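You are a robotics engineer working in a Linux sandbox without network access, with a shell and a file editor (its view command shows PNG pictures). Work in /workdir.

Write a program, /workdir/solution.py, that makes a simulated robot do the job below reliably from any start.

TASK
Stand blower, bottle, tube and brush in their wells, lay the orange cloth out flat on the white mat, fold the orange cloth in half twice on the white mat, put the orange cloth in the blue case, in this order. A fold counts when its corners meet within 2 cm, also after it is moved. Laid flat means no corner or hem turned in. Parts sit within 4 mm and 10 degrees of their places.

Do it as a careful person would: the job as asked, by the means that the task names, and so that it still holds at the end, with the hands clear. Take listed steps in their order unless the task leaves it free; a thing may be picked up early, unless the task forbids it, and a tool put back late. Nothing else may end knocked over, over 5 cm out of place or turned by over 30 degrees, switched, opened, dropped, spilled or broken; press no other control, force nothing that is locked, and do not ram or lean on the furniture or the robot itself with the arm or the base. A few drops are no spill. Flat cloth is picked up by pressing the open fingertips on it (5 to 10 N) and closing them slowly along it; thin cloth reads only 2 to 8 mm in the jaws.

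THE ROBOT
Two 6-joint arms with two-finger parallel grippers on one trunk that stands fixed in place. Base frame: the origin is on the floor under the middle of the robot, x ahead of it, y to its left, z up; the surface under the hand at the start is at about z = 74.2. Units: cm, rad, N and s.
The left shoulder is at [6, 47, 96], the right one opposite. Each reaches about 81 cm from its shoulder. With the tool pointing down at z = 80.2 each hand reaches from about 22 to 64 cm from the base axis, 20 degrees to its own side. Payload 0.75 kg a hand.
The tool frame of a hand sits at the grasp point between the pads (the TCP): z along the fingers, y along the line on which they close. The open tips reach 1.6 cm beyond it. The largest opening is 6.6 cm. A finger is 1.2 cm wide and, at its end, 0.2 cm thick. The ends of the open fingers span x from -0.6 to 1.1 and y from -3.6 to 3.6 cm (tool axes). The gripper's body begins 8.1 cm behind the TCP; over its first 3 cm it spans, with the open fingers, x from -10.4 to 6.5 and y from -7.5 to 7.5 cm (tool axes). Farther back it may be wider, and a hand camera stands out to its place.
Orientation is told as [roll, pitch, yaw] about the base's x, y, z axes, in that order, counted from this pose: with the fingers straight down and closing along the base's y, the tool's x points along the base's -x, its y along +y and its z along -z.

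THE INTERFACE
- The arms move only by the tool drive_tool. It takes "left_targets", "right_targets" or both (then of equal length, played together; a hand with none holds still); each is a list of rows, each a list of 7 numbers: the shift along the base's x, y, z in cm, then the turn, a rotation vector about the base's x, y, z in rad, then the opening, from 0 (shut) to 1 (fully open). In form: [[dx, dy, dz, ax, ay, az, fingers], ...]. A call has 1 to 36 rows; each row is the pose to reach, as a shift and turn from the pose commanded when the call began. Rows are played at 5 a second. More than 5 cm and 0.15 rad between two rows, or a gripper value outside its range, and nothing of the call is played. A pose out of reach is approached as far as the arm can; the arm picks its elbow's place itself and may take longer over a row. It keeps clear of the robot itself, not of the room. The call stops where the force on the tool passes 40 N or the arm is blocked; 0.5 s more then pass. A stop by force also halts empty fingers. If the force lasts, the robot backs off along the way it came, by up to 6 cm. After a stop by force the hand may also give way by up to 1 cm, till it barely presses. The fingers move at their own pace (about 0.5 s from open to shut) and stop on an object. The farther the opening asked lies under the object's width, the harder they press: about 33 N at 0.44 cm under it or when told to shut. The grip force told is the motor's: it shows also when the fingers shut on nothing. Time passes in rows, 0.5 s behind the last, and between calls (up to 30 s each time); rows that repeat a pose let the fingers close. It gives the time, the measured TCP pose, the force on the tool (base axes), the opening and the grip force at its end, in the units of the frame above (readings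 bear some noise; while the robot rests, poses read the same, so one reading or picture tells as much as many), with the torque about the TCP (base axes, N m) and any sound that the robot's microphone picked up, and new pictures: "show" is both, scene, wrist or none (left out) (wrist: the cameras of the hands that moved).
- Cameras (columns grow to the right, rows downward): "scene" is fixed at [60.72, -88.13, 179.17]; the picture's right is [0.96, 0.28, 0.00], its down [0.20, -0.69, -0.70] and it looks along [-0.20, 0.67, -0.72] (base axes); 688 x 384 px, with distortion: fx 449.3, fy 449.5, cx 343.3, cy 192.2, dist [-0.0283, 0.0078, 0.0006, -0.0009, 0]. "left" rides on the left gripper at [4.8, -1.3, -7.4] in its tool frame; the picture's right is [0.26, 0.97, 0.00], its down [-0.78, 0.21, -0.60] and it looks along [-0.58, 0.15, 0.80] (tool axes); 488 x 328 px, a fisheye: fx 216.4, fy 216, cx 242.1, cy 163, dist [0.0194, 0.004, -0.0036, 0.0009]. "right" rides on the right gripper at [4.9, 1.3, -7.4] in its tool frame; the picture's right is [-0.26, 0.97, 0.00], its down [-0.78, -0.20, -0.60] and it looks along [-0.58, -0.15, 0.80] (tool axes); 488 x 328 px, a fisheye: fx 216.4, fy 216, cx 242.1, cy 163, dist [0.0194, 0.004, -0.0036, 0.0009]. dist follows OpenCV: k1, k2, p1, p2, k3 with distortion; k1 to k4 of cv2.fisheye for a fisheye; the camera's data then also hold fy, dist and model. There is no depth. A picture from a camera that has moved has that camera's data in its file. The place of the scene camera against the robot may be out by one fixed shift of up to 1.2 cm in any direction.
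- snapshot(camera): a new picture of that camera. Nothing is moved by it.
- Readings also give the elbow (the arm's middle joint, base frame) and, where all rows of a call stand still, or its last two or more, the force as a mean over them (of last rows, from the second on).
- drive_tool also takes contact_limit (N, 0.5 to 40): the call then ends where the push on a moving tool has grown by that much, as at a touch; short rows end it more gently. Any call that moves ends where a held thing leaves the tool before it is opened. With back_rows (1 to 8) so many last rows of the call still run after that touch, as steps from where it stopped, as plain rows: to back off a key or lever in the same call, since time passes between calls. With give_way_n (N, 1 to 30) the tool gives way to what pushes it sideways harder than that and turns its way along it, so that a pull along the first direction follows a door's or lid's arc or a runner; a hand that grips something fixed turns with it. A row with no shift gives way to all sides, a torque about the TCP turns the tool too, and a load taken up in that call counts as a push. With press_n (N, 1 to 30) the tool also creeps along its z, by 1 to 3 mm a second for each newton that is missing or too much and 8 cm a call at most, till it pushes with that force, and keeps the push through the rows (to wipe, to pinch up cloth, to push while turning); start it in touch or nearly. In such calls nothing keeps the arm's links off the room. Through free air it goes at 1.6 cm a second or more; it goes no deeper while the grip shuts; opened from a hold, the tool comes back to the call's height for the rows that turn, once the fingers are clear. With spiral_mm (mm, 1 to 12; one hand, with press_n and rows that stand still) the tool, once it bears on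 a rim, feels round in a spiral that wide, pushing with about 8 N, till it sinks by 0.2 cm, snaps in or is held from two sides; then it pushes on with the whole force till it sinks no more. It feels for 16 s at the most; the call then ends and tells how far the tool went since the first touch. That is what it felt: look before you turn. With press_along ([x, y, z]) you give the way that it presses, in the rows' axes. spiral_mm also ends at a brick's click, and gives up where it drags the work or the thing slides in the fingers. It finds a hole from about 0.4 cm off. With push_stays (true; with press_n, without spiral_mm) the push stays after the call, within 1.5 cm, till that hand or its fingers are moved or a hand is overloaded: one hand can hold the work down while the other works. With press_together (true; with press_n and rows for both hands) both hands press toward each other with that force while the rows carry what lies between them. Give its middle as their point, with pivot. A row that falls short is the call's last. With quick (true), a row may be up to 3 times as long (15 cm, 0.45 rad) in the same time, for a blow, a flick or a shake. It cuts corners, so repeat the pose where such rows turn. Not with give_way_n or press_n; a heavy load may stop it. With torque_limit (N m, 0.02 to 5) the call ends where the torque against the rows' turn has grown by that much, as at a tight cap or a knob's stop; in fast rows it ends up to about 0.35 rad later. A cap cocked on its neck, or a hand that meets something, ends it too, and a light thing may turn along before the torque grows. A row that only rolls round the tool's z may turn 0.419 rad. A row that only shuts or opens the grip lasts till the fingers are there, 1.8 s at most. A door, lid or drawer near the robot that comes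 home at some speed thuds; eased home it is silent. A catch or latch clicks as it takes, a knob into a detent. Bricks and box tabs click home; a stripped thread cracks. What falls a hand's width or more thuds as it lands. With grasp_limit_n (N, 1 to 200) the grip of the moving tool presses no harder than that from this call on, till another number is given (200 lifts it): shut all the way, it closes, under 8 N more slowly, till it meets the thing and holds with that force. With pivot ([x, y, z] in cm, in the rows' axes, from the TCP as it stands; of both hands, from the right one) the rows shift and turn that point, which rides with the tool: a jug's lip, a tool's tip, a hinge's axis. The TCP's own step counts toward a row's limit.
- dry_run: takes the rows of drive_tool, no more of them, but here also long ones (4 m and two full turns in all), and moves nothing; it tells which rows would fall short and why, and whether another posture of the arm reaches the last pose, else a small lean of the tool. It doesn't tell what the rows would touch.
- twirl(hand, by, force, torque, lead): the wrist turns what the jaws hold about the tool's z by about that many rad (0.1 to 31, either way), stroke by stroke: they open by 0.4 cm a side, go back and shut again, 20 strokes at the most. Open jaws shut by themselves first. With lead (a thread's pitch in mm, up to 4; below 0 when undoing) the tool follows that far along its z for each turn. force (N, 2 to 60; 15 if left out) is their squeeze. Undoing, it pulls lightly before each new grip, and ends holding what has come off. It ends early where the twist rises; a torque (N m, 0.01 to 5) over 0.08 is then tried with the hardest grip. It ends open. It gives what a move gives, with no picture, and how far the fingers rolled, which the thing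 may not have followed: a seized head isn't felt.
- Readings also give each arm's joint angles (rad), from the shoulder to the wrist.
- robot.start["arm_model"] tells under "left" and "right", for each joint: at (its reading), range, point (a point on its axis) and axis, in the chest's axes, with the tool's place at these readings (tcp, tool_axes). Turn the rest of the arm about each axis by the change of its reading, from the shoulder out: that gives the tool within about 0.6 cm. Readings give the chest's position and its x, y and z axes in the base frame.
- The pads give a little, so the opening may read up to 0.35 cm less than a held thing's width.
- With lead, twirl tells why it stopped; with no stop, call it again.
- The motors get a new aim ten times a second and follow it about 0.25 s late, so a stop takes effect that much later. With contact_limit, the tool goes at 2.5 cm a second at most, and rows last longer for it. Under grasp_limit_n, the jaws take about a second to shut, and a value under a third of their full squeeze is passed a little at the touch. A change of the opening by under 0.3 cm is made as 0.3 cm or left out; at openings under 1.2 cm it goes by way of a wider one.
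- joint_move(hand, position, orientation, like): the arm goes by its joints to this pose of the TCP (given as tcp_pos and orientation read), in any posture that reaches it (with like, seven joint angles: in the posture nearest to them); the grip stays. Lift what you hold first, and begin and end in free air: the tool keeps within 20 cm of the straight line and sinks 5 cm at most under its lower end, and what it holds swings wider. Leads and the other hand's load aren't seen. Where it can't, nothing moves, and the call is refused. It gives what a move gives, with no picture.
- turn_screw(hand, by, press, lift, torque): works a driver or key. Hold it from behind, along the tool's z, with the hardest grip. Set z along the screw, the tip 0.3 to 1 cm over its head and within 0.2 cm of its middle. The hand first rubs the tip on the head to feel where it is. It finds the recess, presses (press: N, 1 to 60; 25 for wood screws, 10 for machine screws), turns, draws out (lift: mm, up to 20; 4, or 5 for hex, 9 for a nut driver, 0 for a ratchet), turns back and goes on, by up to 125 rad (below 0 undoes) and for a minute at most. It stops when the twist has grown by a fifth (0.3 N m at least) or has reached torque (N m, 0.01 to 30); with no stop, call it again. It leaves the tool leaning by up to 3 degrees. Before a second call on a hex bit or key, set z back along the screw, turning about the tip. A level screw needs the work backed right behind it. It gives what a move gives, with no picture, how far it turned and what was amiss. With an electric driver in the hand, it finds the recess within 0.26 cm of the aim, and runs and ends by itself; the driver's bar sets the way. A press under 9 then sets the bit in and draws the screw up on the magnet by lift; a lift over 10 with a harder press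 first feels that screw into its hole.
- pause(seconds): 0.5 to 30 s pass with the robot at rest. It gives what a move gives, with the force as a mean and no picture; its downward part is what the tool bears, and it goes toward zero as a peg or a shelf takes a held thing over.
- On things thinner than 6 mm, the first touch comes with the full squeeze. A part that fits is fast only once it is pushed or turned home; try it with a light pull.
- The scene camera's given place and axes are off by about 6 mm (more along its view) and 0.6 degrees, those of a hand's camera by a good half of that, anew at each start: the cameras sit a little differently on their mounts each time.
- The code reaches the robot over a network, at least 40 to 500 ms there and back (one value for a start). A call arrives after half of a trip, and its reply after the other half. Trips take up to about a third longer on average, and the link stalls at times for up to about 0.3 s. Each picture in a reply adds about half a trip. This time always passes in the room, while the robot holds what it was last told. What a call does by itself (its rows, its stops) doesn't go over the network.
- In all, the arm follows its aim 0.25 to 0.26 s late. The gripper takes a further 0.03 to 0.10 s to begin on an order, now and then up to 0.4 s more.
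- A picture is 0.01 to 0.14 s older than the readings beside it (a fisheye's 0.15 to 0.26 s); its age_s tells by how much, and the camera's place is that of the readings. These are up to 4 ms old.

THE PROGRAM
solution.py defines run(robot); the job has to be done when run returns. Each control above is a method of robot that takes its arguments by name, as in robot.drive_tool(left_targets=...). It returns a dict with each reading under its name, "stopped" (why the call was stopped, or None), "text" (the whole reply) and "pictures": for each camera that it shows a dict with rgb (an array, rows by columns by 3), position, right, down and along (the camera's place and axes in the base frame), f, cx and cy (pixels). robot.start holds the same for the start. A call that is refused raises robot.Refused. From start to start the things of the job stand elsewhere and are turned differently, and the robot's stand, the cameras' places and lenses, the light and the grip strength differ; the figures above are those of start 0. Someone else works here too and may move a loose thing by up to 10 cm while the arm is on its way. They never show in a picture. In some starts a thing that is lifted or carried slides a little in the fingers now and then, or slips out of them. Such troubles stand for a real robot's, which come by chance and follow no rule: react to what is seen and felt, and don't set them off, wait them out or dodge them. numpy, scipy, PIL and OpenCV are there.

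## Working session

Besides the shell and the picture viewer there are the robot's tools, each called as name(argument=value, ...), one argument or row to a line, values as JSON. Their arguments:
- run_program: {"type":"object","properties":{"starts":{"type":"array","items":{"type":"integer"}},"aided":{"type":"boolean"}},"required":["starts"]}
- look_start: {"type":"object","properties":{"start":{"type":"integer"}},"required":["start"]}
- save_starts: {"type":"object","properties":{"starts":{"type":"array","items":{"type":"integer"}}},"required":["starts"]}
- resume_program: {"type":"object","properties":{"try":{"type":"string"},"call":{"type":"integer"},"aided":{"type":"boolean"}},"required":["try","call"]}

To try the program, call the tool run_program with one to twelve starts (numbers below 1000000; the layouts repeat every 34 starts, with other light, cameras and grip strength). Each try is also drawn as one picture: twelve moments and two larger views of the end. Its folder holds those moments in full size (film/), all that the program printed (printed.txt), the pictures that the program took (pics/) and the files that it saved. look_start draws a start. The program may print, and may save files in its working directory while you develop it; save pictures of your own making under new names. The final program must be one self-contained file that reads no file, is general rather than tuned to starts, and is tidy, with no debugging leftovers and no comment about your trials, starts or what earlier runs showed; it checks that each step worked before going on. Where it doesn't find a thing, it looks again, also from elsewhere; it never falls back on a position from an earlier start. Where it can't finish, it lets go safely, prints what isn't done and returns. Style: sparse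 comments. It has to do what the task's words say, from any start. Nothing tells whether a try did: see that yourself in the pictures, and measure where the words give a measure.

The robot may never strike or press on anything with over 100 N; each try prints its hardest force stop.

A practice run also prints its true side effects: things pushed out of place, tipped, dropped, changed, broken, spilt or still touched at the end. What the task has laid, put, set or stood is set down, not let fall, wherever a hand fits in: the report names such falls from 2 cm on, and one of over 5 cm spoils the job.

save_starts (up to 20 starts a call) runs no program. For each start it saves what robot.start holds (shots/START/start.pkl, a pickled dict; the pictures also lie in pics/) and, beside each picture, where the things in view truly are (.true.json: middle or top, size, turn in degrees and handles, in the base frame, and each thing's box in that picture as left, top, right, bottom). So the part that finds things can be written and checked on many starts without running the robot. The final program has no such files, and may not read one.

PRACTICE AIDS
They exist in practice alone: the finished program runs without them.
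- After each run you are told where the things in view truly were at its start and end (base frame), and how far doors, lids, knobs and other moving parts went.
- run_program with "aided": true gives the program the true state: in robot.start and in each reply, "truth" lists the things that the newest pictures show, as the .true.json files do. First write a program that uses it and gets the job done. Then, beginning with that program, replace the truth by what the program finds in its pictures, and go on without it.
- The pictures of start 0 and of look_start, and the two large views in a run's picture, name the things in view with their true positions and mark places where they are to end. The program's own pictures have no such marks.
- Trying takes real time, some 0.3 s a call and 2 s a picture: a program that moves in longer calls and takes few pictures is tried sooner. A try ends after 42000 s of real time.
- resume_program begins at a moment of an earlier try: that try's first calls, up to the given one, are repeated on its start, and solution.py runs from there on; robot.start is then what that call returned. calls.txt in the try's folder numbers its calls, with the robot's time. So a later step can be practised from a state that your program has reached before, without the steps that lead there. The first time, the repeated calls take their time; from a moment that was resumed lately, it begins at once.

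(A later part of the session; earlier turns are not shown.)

```bash
cd /workdir && cp -r src src_bak19 && cat > p1.py <<'EOF'
from ed import *
sub('g_fold','''            self.touch_down(grip, 9)
        self.lift_off([arm])
''','''            self.touch_down(grip, 9)
            self.lift_off(grip)
''')
sub('g_fold','''(-0.25 * across - 0.15 * way, 0.6 * across))}, step=1.5)
        if "bend" in V: bend(self, grips, way, across)  #D
''','''(-np.clip(1.2 - 0.08 * span, 0.3, 0.55) * across - 0.15 * way, 0.6 * across))}, step=1.5)
        if "bend" in V: bend(self, grips, way, across)  #D
''')
EOF
python3 p1.py && ./build.sh fromflat.py && cat t30.py && echo '[{"state":"246_start123","folds":1,"creased":false}]' > queue.json; cat show.sh; grep -n "def tell" -A22 dev.py; grep -n "def rel" -A12 dev.py
```

```text
import lib
from lib import *
for n in ('tell','near','wide','held_log','rel','snap'): setattr(lib,n,lambda *a,**k:None)
lib.log=lambda *a:None
class Fake(Outline):
    def __init__(s,m,yaw,a,b):
        s.centre=np.r_[m,MAT_Z]; s.Q=s.centre+np.array([[-a,-b,0],[a,-b,0],[a,b,0],[-a,b,0]])/2@rot(UP*yaw).T
    def quad(s): return s.Q
    corners=quad
    def is_folded(s,n): return s.sides().max()<20
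    def depth(s,P): return np.min([cross(unit(b-a),P-a) for a,b in zip(s.Q,np.roll(s.Q,-1,0))],0)
    def moved_in(s,v): return False
def stand(p):
    B=p[0]+HAND_BALLS[:,:3]@p[1].T; return (np.hypot(np.maximum(B[:,0]-STAND_X,0),np.maximum(B[:,2]-STAND_Z,0))-HAND_BALLS[:,3]).min()
def mock(mx,my):
    c=restore(Job,None,'runs/116_start87/packed'); d=np.r_[mx,my,0]-at_height(c.mat.centre,0.)
    c.mat.centre=c.mat.centre+d; c.case=Case(*(c.case.place+[*d[:2],0,0])); c.stats={}; B=c.obstacles()+[*d,0]; c.obstacles=lambda *a:B
    def setq(a,q):
        j=np.array(c.reading[a.name+'_joint angles']); j[JOINTS]=q; c.reading[a.name+'_joint angles']=j
    def follow(paths,grips=None,rest=1,**k):
        who=[f.name for f in traceback.extract_stack()[-6:-1] if f.name not in('move','go','trace','draw','<module>')][-1]
        for i in range(len(next(iter(paths.values())))):
            for a,p in paths.items():
                q0=a.q; q=a.rows([p[i]],[0])[1]; setq(a,q)
                st=dict(miss=-norm(a.pose[0]-p[i][0]),jump=-np.abs(q-q0).max(),q4=q[4],stand=stand(a.pose),items=hand_gap(a.pose,3,c.obstacles()),reach=EASY_REACH-a.reach(a.pose),roll=3.14-abs(q[5]))
                for n,v in st.items(): c.stats[n]=min(c.stats.get(n,(99,)),(round(float(v),2),a.name[0]+'.'+who))
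            c.stats['arms']=min(c.stats.get('arms',(99,)),(round(float(arms_gap({a:a.pose for a in c.arms})),1),who))
    c.follow=follow; c.call=lambda *a,**k:{'stopped':None}; c.look=lambda a:None; c.land=lambda *a:None; c.scene=lambda:None
    def bear(rows,*a,**k): follow({a:[(a.pose[0]+s,a.pose[1]) for s,_ in r] for a,r in rows.items()})
    c.bear_down=bear; c.corner_near=lambda a,p,*x:p
    c.reading['left_opening']=c.reading['right_opening']=.5
    return c
Case.guess=staticmethod(lambda *a:None)
if __name__=='__main__':
  for mx,my in ((38.5,6),(38.5,11),(43.5,6),(48.5,1)):
    c=mock(mx,my); print('MAT',mx,my,c.case.centre)
    def do(f,o):
        c.park(*c.arms); c.cloth_views(o.centre,32)
        c.stats={}; c.outline=o; c.cloth_at=o.centre
        try: f(o); print('  ',f.__name__,c.cloth_at[:2].round(1),*[f'{k}={v[0]}({v[1]})' for k,v in c.stats.items() if v[0]<dict(miss=-.1,jump=-.3,q4=.2,stand=2,items=3,reach=-.5,roll=.25,arms=1)[k]])
        except Trouble as e: print('  ',f.__name__,'FAIL',e,[f.name for f in traceback.extract_tb(e.__traceback__)])
    do(c.turn,Fake(c.mat.point(max(STAND_X+26.5-mx,-2.5),3.2)[:2],0,14.6,29.6))
    do(c.slide,Fake(c.cloth_at[:2],0,29.6,14.6))
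    m=c.cloth_at[:2]
    for d,yaw in (((1.5,0),.13),((-1.5,0),-.12),((0,1.5),.13),((0,1.5),-.12),((0,-1.5),-.12),((0,0),0)): do(c.second_fold,Fake(m+d,yaw,29.6,14.6))
    o=Fake(c.cloth_at[:2],0,14.6,14.6)
    if norm(c.off_place(o))>1.2: do(c.slide,o)
    for m,yaw in ((c.cloth_at[:2],0),((43,4),.15),((47.5,4.2),-.15),((48.7,3),.15)): do(c.stow,Fake(m,yaw,14.6,14.6))
#!/bin/bash
cd /workdir; f=""
python3 -c "
from PIL import Image; Image.new('RGB',(8,8)).save('v/a.png')"
for r in "$@"; do d=$(ls -d runs/${r}*|head -1); echo == $d; grep -vE "^SEEN [1-9]|^SEEN 0 [0-9]|closing|pinched mid|^ *[~^]+$" $d/log.txt | grep -E "${G:-.}" | sed -E 's/ own .*//; s/ top [0-9.]* .*$//' | cut -c1-190; [ -f $d/sheet.png ] && f="$f $d/sheet.png"; done
[ -n "$f" ] && python3 mont.py 1 ${S:-1} $f
437:def tell(c,tag):
438-    if not truth(c,'cloth'): return log(f'  {tag:8}',[a.opening for a in c.arms])
439-    o=c.mat.centre
440-    log(f'  {tag:8}',' '.join('%d:(%.1f %.1f %.1f)'%(i,*p) for i,p in enumerate(cc(c)-o)),'max',round(float(pairs(c).max()),1),[a.opening for a in c.arms],'R (%.1f %.1f %.1f)'%tuple(c.right.tip-o),'L (%.1f %.1f %.1f)'%tuple(c.left.tip-o),'top',truth(c,'cloth')['top_z'],(b:=truth(c,'blower')) and b['centre'][:2])
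441-def corner_note(c,view,grid,p):
442-    im=cv2.resize(np.nan_to_num(grid.draw(view,view.colours(),MAT_Z+.15)).clip(0,255).astype(np.uint8)[::-1,::-1],(210,210)); px=lambda q: tuple(int(x) for x in (210-grid.cell(q)*210/grid.shape[0])[::-1])
443-    cv2.circle(im,px(p),3,(0,0,255),-1); log('  corner',c.mat.local(p))
444-    for q in cc(c) if truth(c,'cloth') else []:
445-        if q[2]<MAT_Z+1: cv2.circle(im,px(q),4,(0,255,255),1)
446-    SNAPS.append(im)
447-def held_truly(c):
448-    if not truth(c,'cloth'): return ''
449-    o=cc(c); o=o[np.argsort(norm(o-c.right.tip))[:2]]; return ((o-c.right.tip)@c.right.pose[1]).ravel()
450-def near(c,tag,a):
451-    v=c.look(a); x=145 if a.side>0 else 120
452-    im=cv2.resize(v.rgb[20:198,x:x+221][::-1,::-1],(260,210),interpolation=cv2.INTER_CUBIC); im=(255*(im/255.)**.7).astype(np.uint8); im=cv2.addWeighted(im,1.8,cv2.GaussianBlur(im,(0,0),6),-.8,0)
453-    cv2.putText(im,f'{a.name[0]} {tag} {v.opening}',(3,204),0,.45,(0,0,255),1); SNAPS.append(im); sheet(SNAPS,'sheet.png',6,1)
454-def staged(c,G,press,sq,marks=(.65,.35,0),rows=3,arms=None):
455-    for m in marks:
456-        for _ in range(2):
457-            R={}
458-            for a,g in G.items():
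459-                gap=a.opening; to=m*g.width
334:def rel(c,tag):
335-    if not truth(c,'cloth'): return log(tag,[(a.opening,c.reading[a.name+'_grasp_force']) for a in c.arms if a.opening<1.5])
336-    o=cc(c); m=o.mean(0); p=pairs(c)
337-    log(tag,'mid',m[:2],' '.join(f'{i}:({a:.1f} {b:.1f} {z:.1f})' for i,(a,b,z) in enumerate(np.c_[(o-m)[:,:2],o[:,2]-MAT_Z])),'pairs',p,[(a.opening,c.reading[a.name+'_grasp_force']) for a in c.arms if a.opening<1.5],'top',truth(c,'cloth')['top_z'])
338-def big(c,tag,arm):
339-    im=c.look(arm).rgb[10:260,100:400]; im=cv2.resize(im,None,fx=1.05,fy=1.05,interpolation=cv2.INTER_CUBIC); cv2.putText(im,tag,(5,20),0,.6,(0,0,255),2); SNAPS.append(im); sheet(SNAPS,'sheet.png',5,1)
340-def snap(c,tag,*arms):
341-    v=c.scene(); t=truth(c,'cloth'); p=np.array(t['centre']) if t else c.cloth_at
342-    u=v.project(p).astype(int); im=cv2.copyMakeBorder(v.rgb,100,100,100,100,0)[u[1]+40:u[1]+150,u[0]+35:u[0]+165]
343-    im=cv2.resize(im,(315,262),interpolation=cv2.INTER_CUBIC); cv2.putText(im,f'{len(NOTES)} {tag}',(5,20),0,.6,(255,255,0),2); SNAPS.append(im); sheet(SNAPS,"sheet.png",5,1)
344-    for a in arms: big(c,tag,a)
345-def two(c,o,hem=2.0,fold=1.2,lean=.45,flip=0,end=1.0,press=9,back=.5,shift=0,low=2.0):
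346-    nr,fr,fl,nl=q=o.quad(); L,R=c.arms
--
433:def relu(c,tag,u):
434-    if not truth(c,'cloth'): return
435-    o=cc(c); m=o.mean(0); v=np.cross(UP,u)
436-    log(f'{tag:8}',' '.join(f'{i}:({(p-m)@u:.1f} {(p-m)@v:.1f} {p[2]-MAT_Z:.1f})' for i,p in enumerate(o)),'max',round(float(pairs(c).max()),1),[a.opening for a in c.arms],'top',truth(c,'cloth')['top_z'])
437-def tell(c,tag):
438-    if not truth(c,'cloth'): return log(f'  {tag:8}',[a.opening for a in c.arms])
439-    o=c.mat.centre
440-    log(f'  {tag:8}',' '.join('%d:(%.1f %.1f %.1f)'%(i,*p) for i,p in enumerate(cc(c)-o)),'max',round(float(pairs(c).max()),1),[a.opening for a in c.arms],'R (%.1f %.1f %.1f)'%tuple(c.right.tip-o),'L (%.1f %.1f %.1f)'%tuple(c.left.tip-o),'top',truth(c,'cloth')['top_z'],(b:=truth(c,'blower')) and b['centre'][:2])
441-def corner_note(c,view,grid,p):
442-    im=cv2.resize(np.nan_to_num(grid.draw(view,view.colours(),MAT_Z+.15)).clip(0,255).astype(np.uint8)[::-1,::-1],(210,210)); px=lambda q: tuple(int(x) for x in (210-grid.cell(q)*210/grid.shape[0])[::-1])
443-    cv2.circle(im,px(p),3,(0,0,255),-1); log('  corner',c.mat.local(p))
444-    for q in cc(c) if truth(c,'cloth') else []:
445-        if q[2]<MAT_Z+1: cv2.circle(im,px(q),4,(0,255,255),1)
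```

resume_program(
  try="255_start123",
  call=452,
  aided=true,
)

```text
start 123: the program ran to its end; ended at 906 s after 67 calls; force stops 0; side effects: none; picture: runs/264_start123/film.png
truly, at the start (base frame, cm): black air blower middle [61.5, 33.7, 79.4], turned 133.0 degrees; white spray bottle middle [49.8, 50.3, 79.1], turned 11.0 degrees; yellow swab tube middle [67.4, 51.4, 78.2], turned -104.0 degrees; red keyboard brush middle [46.3, 30.7, 78.6], turned -72.0 degrees; orange cloth middle [31.7, 43.4, 76.2], its own corners [[27.8, 40.1, 74.1], [35.9, 35.2, 74.1], [26.0, 38.7, 76.8], [36.1, 55.6, 74.1]], 20% lying open; white mat top [43.5, 6.0, 74.2], turned -90.0 degrees; blue case top [37.0, -27.5, 74.4], turned -90.0 degrees; blue case middle [40.2, -27.5, 75.5], turned -90.0 degrees
truly, at the end (base frame, cm): black air blower middle [51.7, -19.4, 79.8], turned 48.0 degrees; white spray bottle middle [51.5, -25.8, 79.5], turned -66.0 degrees; yellow swab tube middle [51.5, -31.2, 78.6], turned -160.0 degrees; red keyboard brush middle [51.5, -36.2, 79.0], turned -92.0 degrees; orange cloth middle [45.2, 5.8, 74.7], its own corners [[52.1, 13.0, 74.7], [52.2, 12.8, 74.3], [52.5, 12.6, 74.3], [50.5, 13.0, 75.9]], 27% lying open; white mat top [43.5, 6.0, 74.2], turned -90.0 degrees; blue case top [37.0, -27.5, 74.4], turned -90.0 degrees; blue case middle [40.2, -27.5, 75.5], turned -90.0 degrees
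```

```bash
cd /workdir && ./show.sh 264; cat q.py
```

```text
== runs/264_start123
SEEN 0 VARIANT {'state': '246_start123', 'folds': 1, 'creased': False}
   shape 1 [29.28 14.58 29.98 13.88] [-0.11  0.57  0.51  0.63] 0.19 CALL [3]
   true mid [40.12  9.79] 0:(-14.7 0.2 0.2) 1:(14.6 0.4 0.1) 2:(14.9 -0.1 0.1) 3:(-14.7 -0.5 0.1) pairs [29.3   0.58 29.6   0.71 29.6  29.31] [] top 75.6
STEP crease
  down [ 0.04  0.11 -0.26 74.46 12.3 ]
  down [ 0.2   0.26 -0.28 74.43 12.3 ]
  down [ 0.22  0.32 -0.51 74.39 10.8 ]
  down [ 0.38  0.38 -0.68 74.72  8.7 ]
  HALF     0:(-17.7 3.9 0.4) 1:(11.4 4.3 0.1) 2:(11.7 4.0 0.1) 3:(-17.7 3.4 0.1) max 29.4 [6.6, 3.96] R (7.4 -9.2 4.9) L (-12.5 32.1 26.4)
  creased 4
   shape 1 [29.72 14.58 29.74 14.41] [0.56 0.64 0.35 0.35] 0.35 CALL [25]
   true mid [40.12  9.89] 0:(-14.6 0.0 0.4) 1:(14.5 0.4 0.1) 2:(14.8 0.1 0.1) 3:(-14.6 -0.5 0.1) pairs [29.1   0.42 29.41  0.58 29.4  29.11] [] top 75.4
STEP slide
  down [-0.03 -0.2  -0.27 74.72  6.1 ]
  on       0:(-17.6 3.9 0.3) 1:(11.4 4.2 0.1) 2:(11.7 3.9 0.1) 3:(-17.6 3.4 0.1) max 29.3 [0.0, 6.48] R (-12.5 -43.9 26.6) L (4.9 -4.1 0.5)
  shoved   0:(-9.4 2.8 0.4) 1:(19.6 2.6 0.1) 2:(19.9 2.3 0.1) 3:(-9.4 2.4 0.1) max 29.3 [0.0, 6.48] R (-12.5 -43.9 26.6) L (13.0 -5.7 0.6)
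  ends [-0.28 -0.86] [-7.3  4.4  6.4]
   shape 1 [29.87 14.24 29.65 14.43] [0.74 0.38 0.42 0.34] 0.48 CALL [37]
   true mid [48.37  8.61] 0:(-14.6 0.2 0.3) 1:(14.4 0.2 0.1) 2:(14.7 -0.1 0.1) 3:(-14.6 -0.2 0.1) pairs [29.    0.42 29.3   0.45 29.3  29.  ] [] top 75.5
STEP second_fold
  down [ 0.15  0.05 -3.8  74.7  10.6 ]
  pinched  0:(-9.7 2.5 0.2) 1:(19.5 2.6 0.1) 2:(19.8 2.3 0.1) 3:(-9.6 2.3 0.1) max 29.5 [6.6, 0.64] R (-7.4 -9.6 0.8) L (-7.9 4.2 15.7)
NEAR arms 0.44 second_fold take_end go move
  mid      0:(-9.5 2.5 1.5) 1:(19.5 2.6 0.1) 2:(19.8 2.3 0.1) 3:(-9.3 2.2 0.7) max 29.3 [5.5, 0.2] R (-7.4 -9.4 2.5) L (-6.1 -3.3 2.2)
  shut     0:(-9.0 2.7 3.1) 1:(19.5 2.6 0.1) 2:(19.8 2.3 0.1) 3:(-8.7 2.6 2.2) max 29.0 [0.28, 0.2] R (-7.4 -9.4 2.5) L (-7.7 0.7 0.8)
  along 12.0
  span 10.01
  back     0:(-16.9 5.9 5.2) 1:(8.5 7.0 0.1) 2:(8.8 6.7 0.1) 3:(-17.5 5.7 4.8) max 26.7 [0.28, 0.2] R (-17.6 -6.3 3.0) L (-17.5 3.6 3.1)
  HELD [ 1.22 -0.28 -2.39  1.2   0.25 -2.92] apart 0.75 0.28
  top_     0:(-4.7 6.2 9.6) 1:(8.5 7.0 0.1) 2:(8.8 6.7 0.1) 3:(-5.2 5.9 9.1) max 16.7 [0.28, 0.2] R (-4.8 -6.3 7.9) L (-5.0 3.7 7.7)
  seen [8.63 6.86] [10.07 -6.76]
  down_    0:(5.4 7.1 3.9) 1:(8.7 6.8 0.1) 2:(9.0 6.6 0.1) 3:(5.0 6.8 3.3) max 5.3 [0.28, 0.22] R (6.7 -5.2 2.0) L (5.2 4.6 2.1)
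  FOLDED   0:(8.6 7.0 0.5) 1:(8.7 6.8 0.1) 2:(9.0 6.6 0.1) 3:(7.0 7.0 1.7) max 2.6 [3.53, 3.52] R (11.3 -5.1 7.8) L (10.0 5.2 8.0)
   shape 2 [14.57 14.58 15.09 14.65] [0.44 0.38 0.35 0.45] 0.16 CALL [67]
   true mid [51.52 12.84] 0:(0.3 0.2 0.5) 1:(0.4 -0.0 0.1) 2:(0.7 -0.3 0.1) 3:(-1.3 0.2 1.7) pairs [0.46 0.36 2.59 2.   0.69 2.34] [] top 76.0
def run(robot):
    V.update(popq()); log('SEEN 0 VARIANT',V); e=Exp(robot,'/workdir/runs/%s/packed'%V['state'])
    def body(c):
        c.cloth_at=c.mat.point(0,0); o=c.see_cloth(27); q=Folded(o); tell(c,'T start'); L,R=c.arms; c.wary=False
        for k in V['do']:
            c.wary=False
            if k[0]=='peek': peek(c,L,q.far_left,*k[1:])
            if k[0]=='dab':
                g={L:Grip(q.far_left-k[1]*q.way-k[2]*q.across,np.pi/4,0.)}; c.hover(g); c.touch_down(g,k[3]); tell(c,'T on'); c.call('pause',seconds=k[4]); c.lift_off(g)
            if k[0]=='pinch':
                _,a,b,yaw,w,drift,sq=k; d=heading(yaw); g={L:Grip(q.far_left-a*q.way-b*q.across-w/2*d,yaw,w,-drift*w/2*d)}
                c.hover(g); c.pinch(g,squeeze=sq,thickness=0); tell(c,'T on'); near(c,'on',L); c.unpinch(g)
            if k[0]=='iron':
                _,a,b,yaw,w,drift,press=k; d=heading(yaw); g=Grip(q.far_left-a*q.way-b*q.across+drift*w/2*d,yaw,w,-drift*w/2*d)
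                assert c.can_take(L,g); c.iron(L,[g],press)
            tell(c,'T '+k[0]); near(c,k[0],L)
    record(e.c,robot,body)
```

View /workdir/v/a.png

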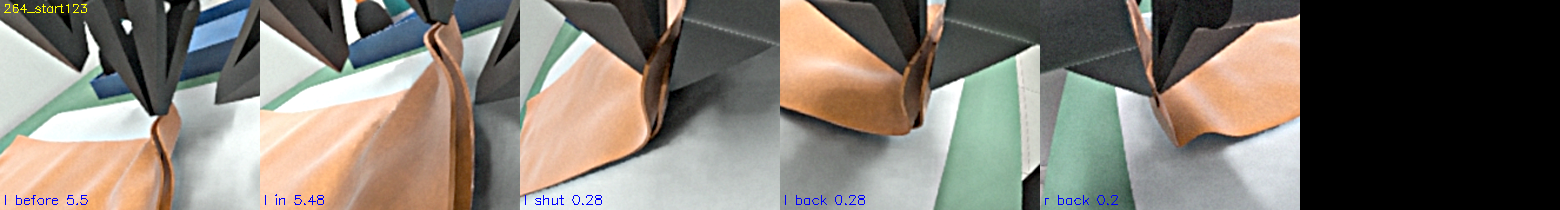

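```bash
cd /workdir && G='true|STEP|shape' ./show.sh 255 | head -8; python3 f2log.py 246; cat zlog.py corner.py t35.py; grep -n "def peek" -A12 dev.py
```

```text
== runs/255_start123
   shape 0 [29.09 28.72 28.63 29.33] [0.26 1.   0.41 0.25] 0.78 CALL [3]
   true mid [45.99  5.64] 0:(-14.3 -15.2 0.1) 1:(-14.3 14.2 0.1) 2:(13.9 14.3 1.7) 3:(14.7 -13.4 1.8) pairs [29.3  28.25 27.71 29.11 40.84 40.  ] [] top 76.0
STEP first_fold
   shape 1 [29.29 14.51 29.93 13.85] [0.05 0.53 0.69 0.51] 0.23 CALL [19]
   true mid [40.12  9.79] 0:(-14.7 0.2 0.2) 1:(14.6 0.4 0.1) 2:(14.9 -0.1 0.1) 3:(-14.7 -0.5 0.1) pairs [29.3   0.58 29.6   0.71 29.6  29.31] [] top 75.6
STEP slide
   shape 1 [29.91 14.61 29.53 13.57] [0.05 1.   0.37 0.34] 0.56 CALL [30]
121 645 flat z[0.1 1.7 0.1 1.1] half n[0.5 -0.3 0.8] f[-0.3 -0.9 0.8] held 0.71 0.27 Q [-0.2 -0.7 0.3][-0.1 0.8 -0.1][-1. 1.4 -0.1] max 2.3
124 473 flat z[0.9 0.5 0.1 0.1] half n[-1.9 1.3 0.9] f[-1.2 0.2 0.3] held 0.46 0.28 Q [-0.9 0.3 0.1][0.8 -0.3 0. ][-1.1 -0.5 1.9] max 2.7
125 673 flat z[1.3 0.1 0.3 0.1] half n[0. -0.3 0.6] f[0.4 -0.1 0.1] held 0.57 0.25 Q [0.1 -0.1 -0.1][0.4 -0.5 0.6][-1.4 -0.3 2.2] max 2.8
126 607 flat z[0.1 0.1 0.8 0.7] half n[0.4 0. 0.1] f[0. -0.5 1.2] held 0.68 0.25 Q [0.1 -0.5 1. ][0.7 -0.1 1.2][-0.6 0.6 1.5] max 1.7
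127 597 flat z[0.1 0.7 0.1 0.1] half n[-0.6 0. 0.5] f[-1.1 0.1 0.2] held 1.51 0.23 Q [-1.2 0.1 0.2][1.1 -0.9 0.5][-0.4 -0.7 1.2] max 2.5
127 870 flat z[0.1 0.4 1.1 0.2] half n[0.1 0.1 0.3] f[0.8 1.4 0.2] held 0.62 0.23 Q [1.1 1.4 0.3][1.5 1.6 0.4][0.6 1.6 0.8] max 2.2
129 530 flat z[0.4 0.4 0.9 0.4] half n[0.5 0.3 0.5] f[0.3 -0.1 0.6] held 0.41 0.3 LOST
129 716 flat z[1. 0.1 0.1 0.2] half n[0.3 0.3 0.2] f[-0.8 0. 0.2] held 1.15 0.24 LOST
129 889 flat z[0.2 1.1 0.1 0.1] half n[0.5 0. 1.3] f[-0.3 0.1 0. ] held 1.0 0.24 LOST
130 513 flat z[0.9 0.4 0.1 0.1] half n[0.3 0.2 0.5] f[0.2 0.3 0.2] held 0.36 0.25 Q [0.2 0.2 0.2][0.4 -0.4 0.3][0.1 -0.7 0.6] max 1.0
130 816 flat z[0.1 0.5 0.3 0.2] half n[-0.2 -0.2 0.2] f[-0.7 0.2 0.8] held 0.85 0.25 Q [-0.5 0.1 0.3][0.7 -1. 1.2][-1. -0.5 1. ] max 1.9
131 450 flat z[0.1 0.2 0.1 0.2] half n[0.4 0.1 0.2] f[0.5 0. 0.2] held 0.47 0.24 Q [0.7 0.1 0.2][1. 0.1 0.3][0.7 -0.1 0.5] max 1.0
import sys,glob,re,numpy as np
P=lambda s:np.array([[float(x) for x in m.split()] for m in re.findall(r'\d:\(([^)]*)\)',s)])
for d in sorted(sum([glob.glob(f'runs/{a}*') for a in sys.argv[1:]],[])):
    L=open(d+'/log.txt').read().split('\n'); out=[]; step=''; way=0; H=[]
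    for i,l in enumerate(L):
        if l.startswith('STEP'): step=l.split()[1]; way=0
        if l.startswith('lay'): way=float(l.split()[-2]); rk=''.join(re.search(r'\[(\d), (\d)\]',l).groups())
        if l.startswith('SEEN'):
            op=float(re.search(r'\(([\d.]+),',l)[1]); p=P(L[i+2]); f=L[i+1].split()[1]
            if op>.84: out.append(l.split()[1]+('L'+rk if way else step[:2])+':'+','.join('%d'%round(z*10)+'*'*int(way*x>0) for x,y,z in p))
            if f=='1':
                o=np.argsort(np.linalg.norm(p-p[0],axis=1)); a,b=p[o[1]]-p[0],p[max(o[2:])]-p[min(o[2:])]
                H.append(l.split()[1]+step[:2]+':%.1f,%.1f'%(np.hypot(*a[:2]),np.hypot(*b[:2])))
    print(d[-3:],' '.join(out)); print('     half',' '.join(H))
def quad_of(c):
    o=cc(c); m=o.mean(0); return sorted(range(4),key=lambda i:wrap(bearing(o[i]-m)))
def run(robot):
    V.update(popq()); log('SEEN 0 VARIANT',V); e=Exp(robot,'/workdir/runs/%s/packed'%V['state'])
    def body(c):
        c.cloth_at=c.mat.centre; c.see_cloth(); ix=quad_of(c)
        for far,along_y,out,inset,width,drift in V['do']:
            q=cc(c)[ix]; z0=q[:,2]-MAT_Z; q=at_height(q,MAT_Z); grips={}; m=q.mean(0); c.wary=False
            for arm,i in zip(c.arms,(2,1) if far else (3,0)):
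                w,n=(unit(q[j]-q[i]) for j in ((3-i,i^1) if along_y else (i^1,3-i)))
                tip=q[i]+.3*z0[i]*unit(q[i]-m)
                gs=[Grip(tip+(out+width/2)*w+inset*n,bearing(w)+f,width,drift*width/2*w) for f in (0,np.pi)]
                grips[arm]=min([g for g in gs if c.can_take(arm,g)],key=lambda g:abs(c.twist(arm,g.point,g.closing)))
            c.hover(grips); who=[2,1] if far else [3,0]
            try:
                c.pinch(grips,squeeze=V.get('squeeze',15)); op=[a.opening for a in c.arms]
                r=[(cc(c)[ix][i]-a.tip)@np.array([unit(grips[a].drift),np.cross(UP,unit(grips[a].drift)),UP]).T for a,i in zip(c.arms,who)]
                for a in c.arms: near(c,'pinch',a)
                c.unpinch(grips)
            except Lost: op=r='missed'
            for a in c.arms: near(c,'after',a)
            log('T',(far,along_y,out,inset,width,drift),z0[who],'->',(cc(c)[ix][:,2]-MAT_Z)[who],op,r)
    record(e.c,robot,body)
from lib import *
import sys
from multiprocessing import Pool
def tip_in(v,corner,out):
    g=Grid(corner,4.5,0.06); m=ndimage.binary_opening(is_orange(g.draw(v,v.colours(),MAT_Z+.1)),iterations=2); xy=g.xy[m]
    if not len(xy): return corner*np.nan
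    r=xy@out[:2]; return at_height(xy[r>r.max()-.25].mean(0),MAT_Z+.1)
def one(f):
    n=load(f)
    if n['own'] is None or n['open']<.94: return []
    o=Outline(n['views'],n['centre']); rows=[]
    if not o.is_folded(0): return []
    for k,c in enumerate(o.quad()):
        out=unit(c-o.centre); t=n['own'][norm(n['own']-c).argmin()]
        A,B=o.views[:2]; a,b=tip_in(A,c,out),tip_in(B,c,out)
        da,db=[(c-v.p)[:2]/(v.p[2]-MAT_Z) for v in (A,B)]
        z=(a-b)[:2]@(da-db)/norm(da-db)**2
        z2=(a-b)[:2]@out[:2]/((da-db)@out[:2])
        rows.append((f,k,t[2]-MAT_Z,z,z2,o.dents()[0][k]))
    return rows
if __name__=='__main__':
    R=sum(Pool(2).map(one,sorted(glob.glob('runs/246*/note*.pkl'))),[])
    X=np.array([r[2:] for r in R]); X=X[np.isfinite(X).all(1)]; print(len(X),np.corrcoef(X.T)[0])
    for lo,hi in ((0,.25),(.25,.5),(.5,.8),(.8,1.1),(1.1,3)):
        m=(X[:,0]>=lo)&(X[:,0]<hi); print(lo,hi,m.sum(),*[np.percentile(X[m,j],[0,10,50,90,100]) for j in (1,2,3)])
479:def peek(c,arm,p,yaw,h=9,back=1.5,tag=''):
480-    pose=c.viewpoint(arm,p,h,wrap(yaw-bearing(p-arm.shoulder)),back,V.get('dip',.45))
481-    if pose is None: log('no view',tag,yaw); return
482-    c.take_turn(arm); c.rise(arm,84); c.go(arm,arm.raised(pose,5),pose,grip=1.0,step=3,rest=2); v=c.look(arm); u=v.project(p).astype(int)
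483-    im=cv2.copyMakeBorder(v.rgb,100,100,100,100,0)[u[1]+50:u[1]+155,u[0]+35:u[0]+165][::-1,::-1]; im=cv2.resize(im,(260*2,210*2),interpolation=cv2.INTER_CUBIC)
484-    if truth(c,'cloth'):
485-        for q in v.project(cc(c)): cv2.circle(im,tuple(int(x) for x in 4*(u+(64.5,54.5)-q)),4,(0,255,255),1)
486-    cv2.putText(im,f'{tag} {yaw:.1f}',(5,20),0,.6,(0,0,255),2); BIG.append(im); sheet(BIG,"big.png",3,1); log('peek tip z',arm.tip[2]); return v
487-BIG=[]
```

```bash
cd /workdir && sed -n 215,480p src/f_cloth.py
```

```text
            middle = np.mean([arm.tip for arm in holding], 0)
            high = max(middle[2], MAT_Z + 14)
            for x, y in ((-8, 2), (-2, 8), (0, 14)):
                place = self.mat.point(x, y * sum(arm.side for arm in holding), 1.5)
                stations = at_height(middle, high), at_height(place, high), place
                with contextlib.suppress(OutOfReach):
                    self.trace({arm: [(arm.tip + station - middle, arm.closing) for station in stations] for arm in holding})
                    break
            else:
                self.move({arm: [(at_height(arm.pose[0], high), arm.pose[1])]
                           + [arm.radial_hand(self.mat.point(-5, 12 * arm.side, z)) for z in (14, 1.5)] for arm in holding})
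            self.fingers(dict.fromkeys(holding, 0.6), grasp_limit_n=200)
            self.lift_off(holding)
            self.cloth_at = self.mat.point(-4, 0)


# ---------------------------------------------------------------- spreading the cloth

# a swing that throws the hanging cloth out behind the hands: how far they are short of their goal, and how high
SWING = (19, 31.5), (31, 31.5), (20, 25), (15, 15), (11, 11), (6, 7)
RAISING = (8, 0), (20, 0.3), (28, 0.65), (33, 1)


class Hang:
    """Where both hands are while the cloth hangs between them, to be laid down away from the robot (way 1) or towards it (-1)."""

    def __init__(self, mat, grips, turns, way):
        self.mat, self.grips, self.turns, self.way = mat, grips, turns, way
        left, right = (grip.point + grip.drift for grip in grips.values())
        self.first, self.half = (left + right) / 2, norm(left - right) / 2 - 0.5
        self.skew, self.aside = wrap(bearing(left - right) - np.pi / 2 - mat.yaw), 0.0

    def at(self, x, z, share=1.0):
        """Each hand's point and closing, this share of the way from the grips to a hem held at x across the mat."""
        centre = at_height(self.first + share * (self.mat.point(x, self.aside) - self.first), MAT_Z + z)
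        across = heading(self.mat.yaw + np.pi / 2 + (1 - share) * self.skew)
        places = {}
        for arm, grip in self.grips.items():
            inset = 1.3 + (grip.width - 0.6) * np.cos(grip.closing + self.turns[arm] - self.mat.yaw) ** 2
            places[arm] = (centre + arm.side * self.half * across - share * self.way * inset * self.mat.R[:, 0],
                           grip.closing + share * self.turns[arm])
        return places

    def poses(self, *place):
        return {arm: arm.hand(*hold) for arm, hold in self.at(*place).items()}

    def keep_off(self, balls, end):
        """Shifts the lay to the left till the right hand stays clear of these balls."""
        arm = [*self.grips][1]
        for self.aside in np.arange(0, 8, 0.5):
            holds = [(self.at(end - back * self.way, z)[arm], out) for back, z, out in ((11, 9, 0), (6, 6, 0), (0, 0, 3))]
            if all(hand_gap(arm.hand(point - out * self.mat.R[:, 1], closing), 4.0, balls) > 0 for (point, closing), out in holds):
                return

    def gap(self):
        return min(arms_gap({arm: grip.pose for arm, grip in self.grips.items()}), arms_gap(self.poses(-16, 0)) - 4 * (self.half > 10.5),
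                   *[arms_gap(self.poses(0, z, share)) for z, share in RAISING])


class Spreader(ClothHands):
    """Hangs the cloth by its likeliest corners and lays it down, again and again, till it lies flat."""

    def __init__(self, robot):
        super().__init__(robot)
        self.stale = 0  # how often a nearly flat cloth has been laid again without being turned
        self.held_line, self.repeats = self.left.shoulder, 0  # the middle of the line by which it was last hung, and how often
        self.strokes = np.zeros(5)

    def corner_grips(self, arm, outline, vertex, toward):
        """Ways to pinch a vertex. Cloth rises in a fold when the fingers close along a hem; on the bias it only shrinks."""
        width = 3.6 + 0.7 * (self.misses % 3)
        grips = []
        for way in sorted(vertex.ways, key=lambda way: -way @ toward, reverse=self.misses % 2 == 1):
            inward = np.cross(UP, way) * np.sign(cross(vertex.outward, way))
            point = vertex.point + (width / 2 + 0.7 + 1.3 / np.tan(np.clip(vertex.angle, 0.7, 1.8))) * way + 1.3 * inward
            grips += [Grip(point, bearing(way) + flip, width, width / 2 * way) for flip in (0, np.pi)]
        for skew in np.arange(1, 13) * np.pi / 6 + np.pi / 3:
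            grips.append(Grip(vertex.point - 3.4 * vertex.outward, bearing(vertex.outward) + skew, 5.2))
        for rank, grip in enumerate(grips):
            grip.rank = min(rank // 2, 3)
            if outline.depth(grip.point)[0] > 0.6 and self.case.gap(grip.point) > 4 and self.can_take(arm, grip):
                yield grip

    @staticmethod
    def twist(arm, point, closing):
        return wrap(closing - np.pi / 2 - bearing(point - arm.shoulder))

    def turns_freely(self, arm, grip, stations):
        """Whether the wrist can follow to these (point, turn)."""
        start = self.twist(arm, grip.point, grip.closing) + bearing(grip.point - arm.shoulder)
        return all(abs(start + turn - bearing(point - arm.shoulder)) < 2.65 for point, turn in [(grip.point, 0)] + stations)

    def drape(self, outline, vertex):
        """The left hand hangs the cloth by one corner and draws it out across the mat; gives whether it could."""
        arm = self.left
        end = next((p for y in np.arange(-11, 10) if norm(((p := self.mat.point(-6, y)) - arm.shoulder)[:2]) < 66), self.mat.point(-6, 10))
        start = self.mat.point(-6, min(self.mat.local(end)[1] + 55, 47))
        turn = wrap(self.mat.yaw - np.pi / 2 - bearing(vertex.outward))
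        for grip, turn in itertools.product(self.corner_grips(arm, outline, vertex, -vertex.outward), (turn, turn - 2 * np.pi * np.sign(turn))):
            early = turn - np.clip(turn, -1, 1)
            if self.turns_freely(arm, grip, [(start, early), (end, turn)]):
                break
        else:
            return False
        log("drape", outline.vertices.index(vertex), grip.rank, self.mat.local(grip.point), grip.closing, turn)  #D
        self.hover({arm: grip})
        self.pinch({arm: grip})
        early, late, way = grip.closing + early, grip.closing + turn, unit(end - start)
        self.draw({arm: [(grip.point + 12 * UP, grip.closing), (start + 42 * UP, early)]}, step=2.5)
        self.cloth_at = end - 17 * way
        self.draw({arm: [(start + 4 * way + 36 * UP, early), (start + 22 * way + 25 * UP, late),
                         (end - 7 * way + 4 * UP, late), (end + 0.6 * UP, late)]})
        self.unpinch({arm: grip})
        return True

    def lay_plan(self, outline, a, b):
        """How the left hand takes vertex a and the right hand b, or None."""
        line = b.point - a.point
        turn = wrap(self.mat.yaw - np.pi / 2 - bearing(line))
        if abs(turn) > 1.9:
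            return None
        way = -np.sign(cross(line, outline.centre - a.point))
        options, turns = [], {}
        for arm, vertex in zip(self.arms, (a, b)):
            turns[arm] = turn + np.clip(wrap(self.mat.yaw + np.arctan2(arm.side, way) - bearing(vertex.outward) - turn), -1.2, 1.2)
            stations = [(self.mat.point(x, 11 * arm.side), turns[arm]) for x in (-20, 15)]
            options.append([grip for grip in self.corner_grips(arm, outline, vertex, arm.side * line) if self.turns_freely(arm, grip, stations)][:4])
        hangs = [Hang(self.mat, dict(zip(self.arms, grips)), turns, way) for grips in itertools.product(*options)]
        return min([hang for hang in hangs if hang.gap() > 1.5], default=None,
                   key=lambda hang: sum(grip.rank for grip in hang.grips.values()) - 0.1 * min(hang.gap(), 8))

    def lay(self, hang, taut):
        """Swings the cloth out and lays it down. The hands come down inwards, which keeps the held corners from turning
        under, and then open on the mat while they draw the hem straight."""
        def along(*places, **options):
            self.draw({arm: [hang.at(*place)[arm] for place in places] for arm in self.arms}, **options)

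        grips, way, across = hang.grips, hang.way, self.mat.R[:, 1]
        self.hover(grips)
        self.pinch(grips)
        self.cloth_at = self.mat.centre
        along(*[(0, z, share) for z, share in RAISING])
        while hang.half < 17 and not taut:
            hang.half += 0.6
            along((0, 33), step=0.5)
            reached, pull = (self.left.tip - self.right.tip) @ across / 2, (self.right.force - self.left.force) @ across / 2
            log("   pull", hang.half, reached, pull)  #D
            if pull > 9 or (pull > 3 and reached < hang.half - 0.25):
                hang.half = reached - 0.5
                break
        near, far = max(STAND_X + 4.5 - self.mat.centre[0], -28), min(66.5 - self.mat.centre[0], FAR_WALL - 9)
        end = min(self.mat.local(self.flat_place())[0] + 15 * way, far - 1)
        hang.keep_off(self.obstacles(), end)
        self.held_line = self.mat.point(end, hang.aside)
        along((end - 7 * way, 31.5), rest=4)
        swing = [hang.poses(np.clip(end - back * way, near, far), z) for back, z in SWING]
        self.follow({arm: [poses[arm] for poses in swing] for arm in grips}, rest=0, quick=True)
        along((end - 2 * way, 4), (end, 2.8))
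        hang.half -= np.clip((arms_gap(hang.poses(end, 0)) - 1) / 2, 0, 2)
        along((end, 0.6), step=0.8)
        self.land(grips, 2)
        self.bear_down({arm: [(5 * share * arm.side * across, min(1, 1.5 * share) * grip.width / FULL_OPEN)
                              for share in np.r_[np.linspace(0.1, 1, 10), 1]] for arm, grip in grips.items()}, 2, grasp_limit_n=200)
        self.lift_off(grips)

    def haul(self, outline):
        """Lifts the cloth by any place that a hand can take and brings it to the mat."""
        inside = outline.grid.xy[::14, ::14][outline.mask[::14, ::14]]
        places = sorted(at_height(inside, MAT_Z), key=lambda place: norm(place - outline.centre))
        for place, arm, swing in itertools.product(places, self.arms, (0, 0.7, -0.7, 1.4, -1.4)):
            grip = Grip(place, bearing(place - arm.shoulder) + np.pi / 2 + swing, 5.0)
            if outline.depth(place)[0] > 2 and self.can_take(arm, grip) and hand_gap(grip.pose, grip.width, self.case.spheres()) > 0.5:
                log("haul", arm.name, place)  #D
                self.hover({arm: grip})
                self.pinch({arm: grip}, press=7)
                self.draw({arm: [(place + 32 * UP, grip.closing)]})
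                return self.drop_safely()
        raise Trouble("the cloth is out of reach")

    def flat_place(self):
        return self.mat.point(np.clip(45 - self.mat.centre[0], -2.5, 2.5), 0)

    def square_up(self, outline):
        """On its own side, each hand draws the corner that leads the way to where the flat cloth belongs."""
        starts = outline.centre + 0.8 * (outline.quad() - outline.centre)
        goals = self.flat_place() + 0.41 * SIDE * np.array([(-1, -1, 0), (1, -1, 0), (1, 1, 0), (-1, 1, 0)]) @ self.mat.R.T
        self.strokes[4] += 1
        leading = {arm: far if (goals - starts)[[near, far], 0].sum() > 0 else near for arm, near, far in ((self.left, 3, 2), (self.right, 0, 1))}
        self.shove({arm: np.linspace(starts[i], goals[i], 12) + inset * unit(outline.centre - starts[i]) for arm, i in leading.items()}
                   for inset in (0, 2, 4))

    def short_hem(self, outline):
        """The side that most needs smoothing, or None."""
        dents = outline.dents()[0]
        short = (28.7, 30, 28.7, 30) - np.minimum(outline.sides(), 29) + max(820 - outline.area, 0) / 30
        need = np.maximum(short - (0.7, 1.7, 0.7, 1.7) * self.strokes[:4], np.maximum(dents, np.roll(dents, -1)) - 0.9 - 0.2 * self.strokes[:4])
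        return min(np.flatnonzero((need > 0) & (self.strokes[:4] < 2)), key=lambda side: (self.strokes[side], -need[side] - side % 2), default=None)

    def smooth(self, outline):
        """Both hands stroke a hem that lies short out to its corners."""
        side, corners = self.short_hem(outline), outline.quad()
        side = V.pop("side", side)  #D
        self.strokes[side] += 1
        ends = corners[list(((0, 1), (2, 1), (2, 3), (3, 0))[side])]
        middle, inward = ends.mean(0), np.cross(UP, unit(corners[side - 3] - corners[side]))
        options = []
        for arm, way in zip(self.arms, unit(ends - middle)):
            tracks = (middle + np.linspace((SIDE / 2 - 5.4) * way + inward, SIDE / 2 * way, 9) + inset * inward - short * way
                      for short, inset in sorted(itertools.product((0, 3.5, 7), (1, 2.5, 4, 6, 8)), key=sum))
            options.append(list(itertools.islice((track for track in tracks if any(self.fingertips(arm, track))), 3)))
        log("  stroke", side, [o and ((o[0][0] - middle) @ inward, norm(o[0][0] - middle)) for o in options])  #D
        try:
            self.shove((dict(zip(self.arms, pair)) for pair in itertools.product(*options)), relax=True)
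        except OutOfReach:
            self.strokes[side] = 9

    def was_held(self, a, b):
        return norm((a.point + b.point) / 2 - self.held_line) < 4.5

    def pair_score(self, outline, a, b):
        """How much is to be gained by holding two vertices, and whether they are seen to be the ends of a straight hem."""
        line = b.point - a.point
        apart = norm(line)
        in_line = min(max(way @ line for way in a.ways), -min(way @ line for way in b.ways)) > 0.96 * apart
        hem = in_line and abs(apart - SIDE) < 2
        depths = cross(unit(line), outline.grid.xy[outline.mask] - a.point[:2])
        beyond = np.mean(depths > 0)
        score = (a.score + 0.15) * (b.score + 0.15) * np.exp(-abs(apart - SIDE) / 15 - min(beyond, 1 - beyond) / 0.25)
        if hem:
            # the swing opens what is turned in at the far end, but not along the sides
            filled = np.sum(np.abs(depths) < 24) * outline.grid.step**2 / (24 * SIDE)
            score *= 3 + 6 * min(filled, 1) ** 10
        if apart > SIDE + 2 and outline.area > 380:
            score *= 0.25
        if abs(line @ self.mat.R[:, 1]) > 0.7 * apart:
            score *= 0.3**self.stale
        if self.was_held(a, b) and outline.area < 540:
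            score *= 0.2**self.repeats
        return score * (1 if beyond > 0.5 else 2), hem

    def turn_over(self, outline):
        """A corner that is turned under can only be stroked out once it lies on top."""
        self.spread_once(outline, over=True)

    def spread_once(self, outline, over=False):
        self.strokes = np.zeros(5)
        couples = [(a, b) for a, b in itertools.permutations(outline.vertices, 2) if norm(a.point - b.point) > 15 and outline.area > 260]
        for (score, hem), a, b in sorted([(self.pair_score(outline, a, b), a, b) for a, b in couples], key=lambda option: -option[0][0]):
            hang = self.lay_plan(outline, a, b)
            if hang:
                log("lay", outline.vertices.index(a), outline.vertices.index(b), score, hem, [g.rank for g in hang.grips.values()], hang.skew, hang.way, self.stale)  #D
                if over:
                    hang.way = -hang.way
                repeats = 1 + self.repeats * self.was_held(a, b)
                self.lay(hang, hem)
                self.repeats = repeats
                self.stale = self.stale + 1 if outline.area > 540 and abs(hang.skew) < 0.8 else 0
                return
        vertices = outline.vertices if self.case.gap(outline.centre) > 0 else []
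        for vertex in sorted(vertices, key=lambda v: -(v.score + 0.2) * norm(v.point - outline.centre) ** 2):
            if self.drape(outline, vertex):
                return
        self.haul(outline)
```

```bash
cd /workdir && grep -n "def viewpoint" -A42 src/*.py | cut -d- -f3- | cut -c1-190; grep -n "def take_turn" -A8 src/*.py| cut -d- -f3-; grep -n "def park" -A14 src/*.py| cut -d- -f3-; cat flat.py; grep -n "^def note" -A16 dev.py; grep -n "^def record" -A32 dev.py
```

```text
src/d_items.py:45:    def viewpoint(self, arm, target, height, swing=0.0, back=0.25, dip=0.42):
        """A pose from which the target shows well clear of the fingers, or None."""
        yaw = bearing(target - arm.shoulder) + swing
        for back in np.arange(back, 1.6, 0.1):
            R = attitude(yaw, max(np.arctan(back) - dip, -0.15))
            pose = at_height(target - back * height * heading(yaw), TABLE_Z + height) - R @ arm.mount[0], R
            if arm.reaches(pose) and self.room(pose) > 1:
                return pose
        return None

    def look_at(self, arm, target, height=27.0, swing=0.0):
        pose = self.viewpoint(arm, target, height, swing)
        if pose is None:
            return None
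        self.take_turn(arm)
        self.rise(arm)
        self.go(arm, pose, grip=1.0, step=3.5, rest=2)
        return self.look(arm)

    def lookouts(self, last=None):
        """Pictures of the place where a thing was last, then of the whole table."""
        places = [] if last is None else [(last, 27, 0.5), (last, 27, -0.5)]
        places += [(self.mat.point(x, y), 36, swing) for x, y, swing in (
            (12, 34, 0), (8, 24, 0.6), (12, 44, -0.6), (-10, 40, 0), (0, 0, 0), (0, -30, 0), (15, -15, 0.5), (-12, -48, 0))]
        for target, height, swing in places:
            view = self.look_at(min(self.arms, key=lambda arm: norm(target - arm.shoulder) + 14 * arm.side), target, height, swing)
            if view:
                yield view

    def note_heap(self, view):
        grid = Grid(self.mat.point(0, 30), (24, 30), 1.0)
        cloth = ndimage.binary_opening(likeness(grid.draw(view, view.colours(), TABLE_Z + 2))[..., ORANGE] > 0.5, np.ones((4, 4)))
        if cloth.sum() > 60:
            xy = grid.xy[::2, ::2][cloth[::2, ::2]]
            self.heap = np.c_[at_height(xy, TABLE_Z + 2), np.ones(len(xy))]

    def ground(self, item, point):
        """The height of what the item rests on at this point."""
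        if self.case.gap(point) > 0:
            return self.mat.ground(point)
        on_foam = self.case.local(point)[0] > Case.HALF and norm((point - self.case.well(item))[:2]) > 1.2
        return Case.FOAM if on_foam else Case.FLOOR

src/d_items.py:36:    def take_turn(self, arm):
        other = self.left if arm is self.right else self.right
        if norm(other.pose[0] - self.home(other)[0]) > 3:
            self.park(other)

    def rise(self, arm, z=89.0):
        if (height := z - arm.pose[0][2]) > 0.5:
            self.go(arm, arm.raised(arm.pose, height))

src/b_survey.py:16:    def park(self, *arms):
        self.move({arm: [arm.raised(arm.pose, 92 - arm.pose[0][2]), self.home(arm)] for arm in arms}, step=3.5)

    def radial(self, arm, p, tilt=0.0, roll=0.0):
        return np.asarray(p, float), attitude(bearing(p - arm.shoulder), tilt, roll)

    def find_mat(self):
        start = self.robot.start
        views = [self.scene(start)] + [arm.view(start) for arm in self.arms]
        for lean in (0.0, 0.3, None):
            self.mat = Mat.find(views)
            if self.mat:
                return
            if lean is None:
                raise Trouble("the white mat is not to be seen")
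def run(robot):
    V.update(popq()); log('SEEN 0 VARIANT',V); e=Exp(robot,'/workdir/runs/%s/packed'%V['state'])
    def body(c):
        c.cloth_at=c.mat.centre; c.wary=False
        for k in V['do']:
            o=c.see_cloth(); log('   shape',o.sides(),*o.dents(),'CALL',c.ncalls); tell(c,'true')
            if isinstance(k,int): V['side']=k; k='smooth'
            f=c.next_step(o,0)[0] if k=='auto' else getattr(c,k); log('STEP',f.__name__)
            if k=='auto' and f==c.first_fold: return
            try: f(o)
            except Lost as x: log('LOST',x); c.drop_safely()
        o=c.see_cloth(); log('   shape',o.sides(),*o.dents(),'CALL',c.ncalls); tell(c,'true')
    record(e.c,robot,body)
198:def note(c,o):
199-    t=truth(c,'cloth'); own=np.array(t['own_corners'])+getattr(c,'off',0) if t else None
200-    NOTES.append(dict(views=o.views,centre=o.centre,own=own,t=c.reading['t'],open=t and t['lies_open'],top=t and t['top_z'],mat=c.mat))
201-    dump(NOTES[-1],'note%02d'%(len(NOTES)-1))
202-    log('SEEN',len(NOTES)-1,c.reading['t'],'area',round(o.area),o.whole,t and (t['lies_open'],t['top_z']),
203-        ' '.join(f"{i}:{v.score:.2f}"+('*%d'%norm(own-v.point).argmin() if t and norm(own-v.point).min()<1.2 else '') for i,v in enumerate(o.vertices)))
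204-def draw_note(n,k=0,size=420,half=27,o=None,label=''):
205-    o=o or Outline(n['views'],n['centre']); g=Grid(o.centre,half,2*half/size); v=o.views[k]
206-    im=np.nan_to_num(g.draw(v,v.rgb.astype(np.float32),MAT_Z+.1)).clip(0,255).astype(np.uint8)[::-1,::-1].copy()
207-    px=lambda p: tuple(int(x) for x in (size-g.cell(p))[::-1])
208-    for p in o.points[::3]: cv2.circle(im,px(p),0,(0,0,255),-1)
209-    for i,x in enumerate(o.vertices):
210-        cv2.putText(im,f'{i}:{x.score:.1f}',tuple(np.add(px(x.point+2.2*x.outward),(-14,4)).tolist()),0,.42,(0,0,160),1)
211-    if n['own'] is not None:
212-        for i,p in enumerate(n['own']): cv2.circle(im,px(p),5,(0,255,255),1)
213-    cv2.putText(im,f"{label} {n['open']}",(4,16),0,.55,(255,0,255),2)
214-    return im
160:def record(cls,robot,body):
161-    c=cls(robot) if isinstance(cls,type) else cls; c0=Rig.look; shots=[]
162-    def look(self,arm):
163-        v=c0(self,arm); v.truth=self.reading.get('truth'); v.t=self.reading['t']; shots.append(v); return v
164-    Rig.look=look
165-    call0=Rig.call; n=[0]
166-    def call(self,tool,**k):
167-        r=call0(self,tool,**k); n[0]+=1
168-        m=truth(self,'mat')
169-        if m and self.mat is not None and hasattr(self,'calibrated') and not hasattr(self,'off'): self.off=self.mat.centre-m['top']
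170-        if r.get('stopped') and 'contact_limit' not in k: log('STOP',n[0],r['stopped'])
171-        return r
172-    Rig.call=call; Rig.ncalls=n
173-    f0=Rig.follow
174-    def follow(self,paths,*a,**k):
175-        if len(getattr(self,'packed',[]))==4:
176-            B=self.obstacles(); who=[f.name for f in traceback.extract_stack()[-5:-1]]
177-            if self.right in paths:
178-                g=min((norm((p+HAND_BALLS[:,:3]@R.T)[:,None]-B[:,:3])-HAND_BALLS[:,3:]-B[:,3]).min() for p,R in paths[self.right])
179-                if g<2: log('NEAR items',float(g),*who)
180-            N=len(next(iter(paths.values()))); P={a:paths.get(a,[a.pose]*N) for a in self.arms}
181-            g=min(arms_gap({a:P[a][i] for a in P}) for i in range(N))
182-            if g<.5: log('NEAR arms',float(g),*who)
183-        return f0(self,paths,*a,**k)
184-    Rig.follow=follow
185-    try: body(c)
186-    except Exception as ex:
187-        log('FAILED',c.reading['t'],traceback.format_exc()[-600:]); print('FAILED',repr(ex))
188-    dump(shots,'shots')
189-def overlay(v,it,f,axis=UP,h=None,size=380):
190-    R=axes_about(axis); P,O,C=it.outline((v.p-f)@R); P=f+P@R.T; ok,px,n=v.edges(P,O@R.T,C,3); uv=v.project(P)
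191-    m=(uv.max(0)+uv.min(0))/2; h=h or max(25,np.ptp(uv,axis=0).max()*.6); S=size/2/h
192-    im=cv2.warpAffine(v.rgb,np.array([[S,0,-S*(m[0]-h)],[0,S,-S*(m[1]-h)]],float),(size,size),flags=cv2.INTER_CUBIC)
```

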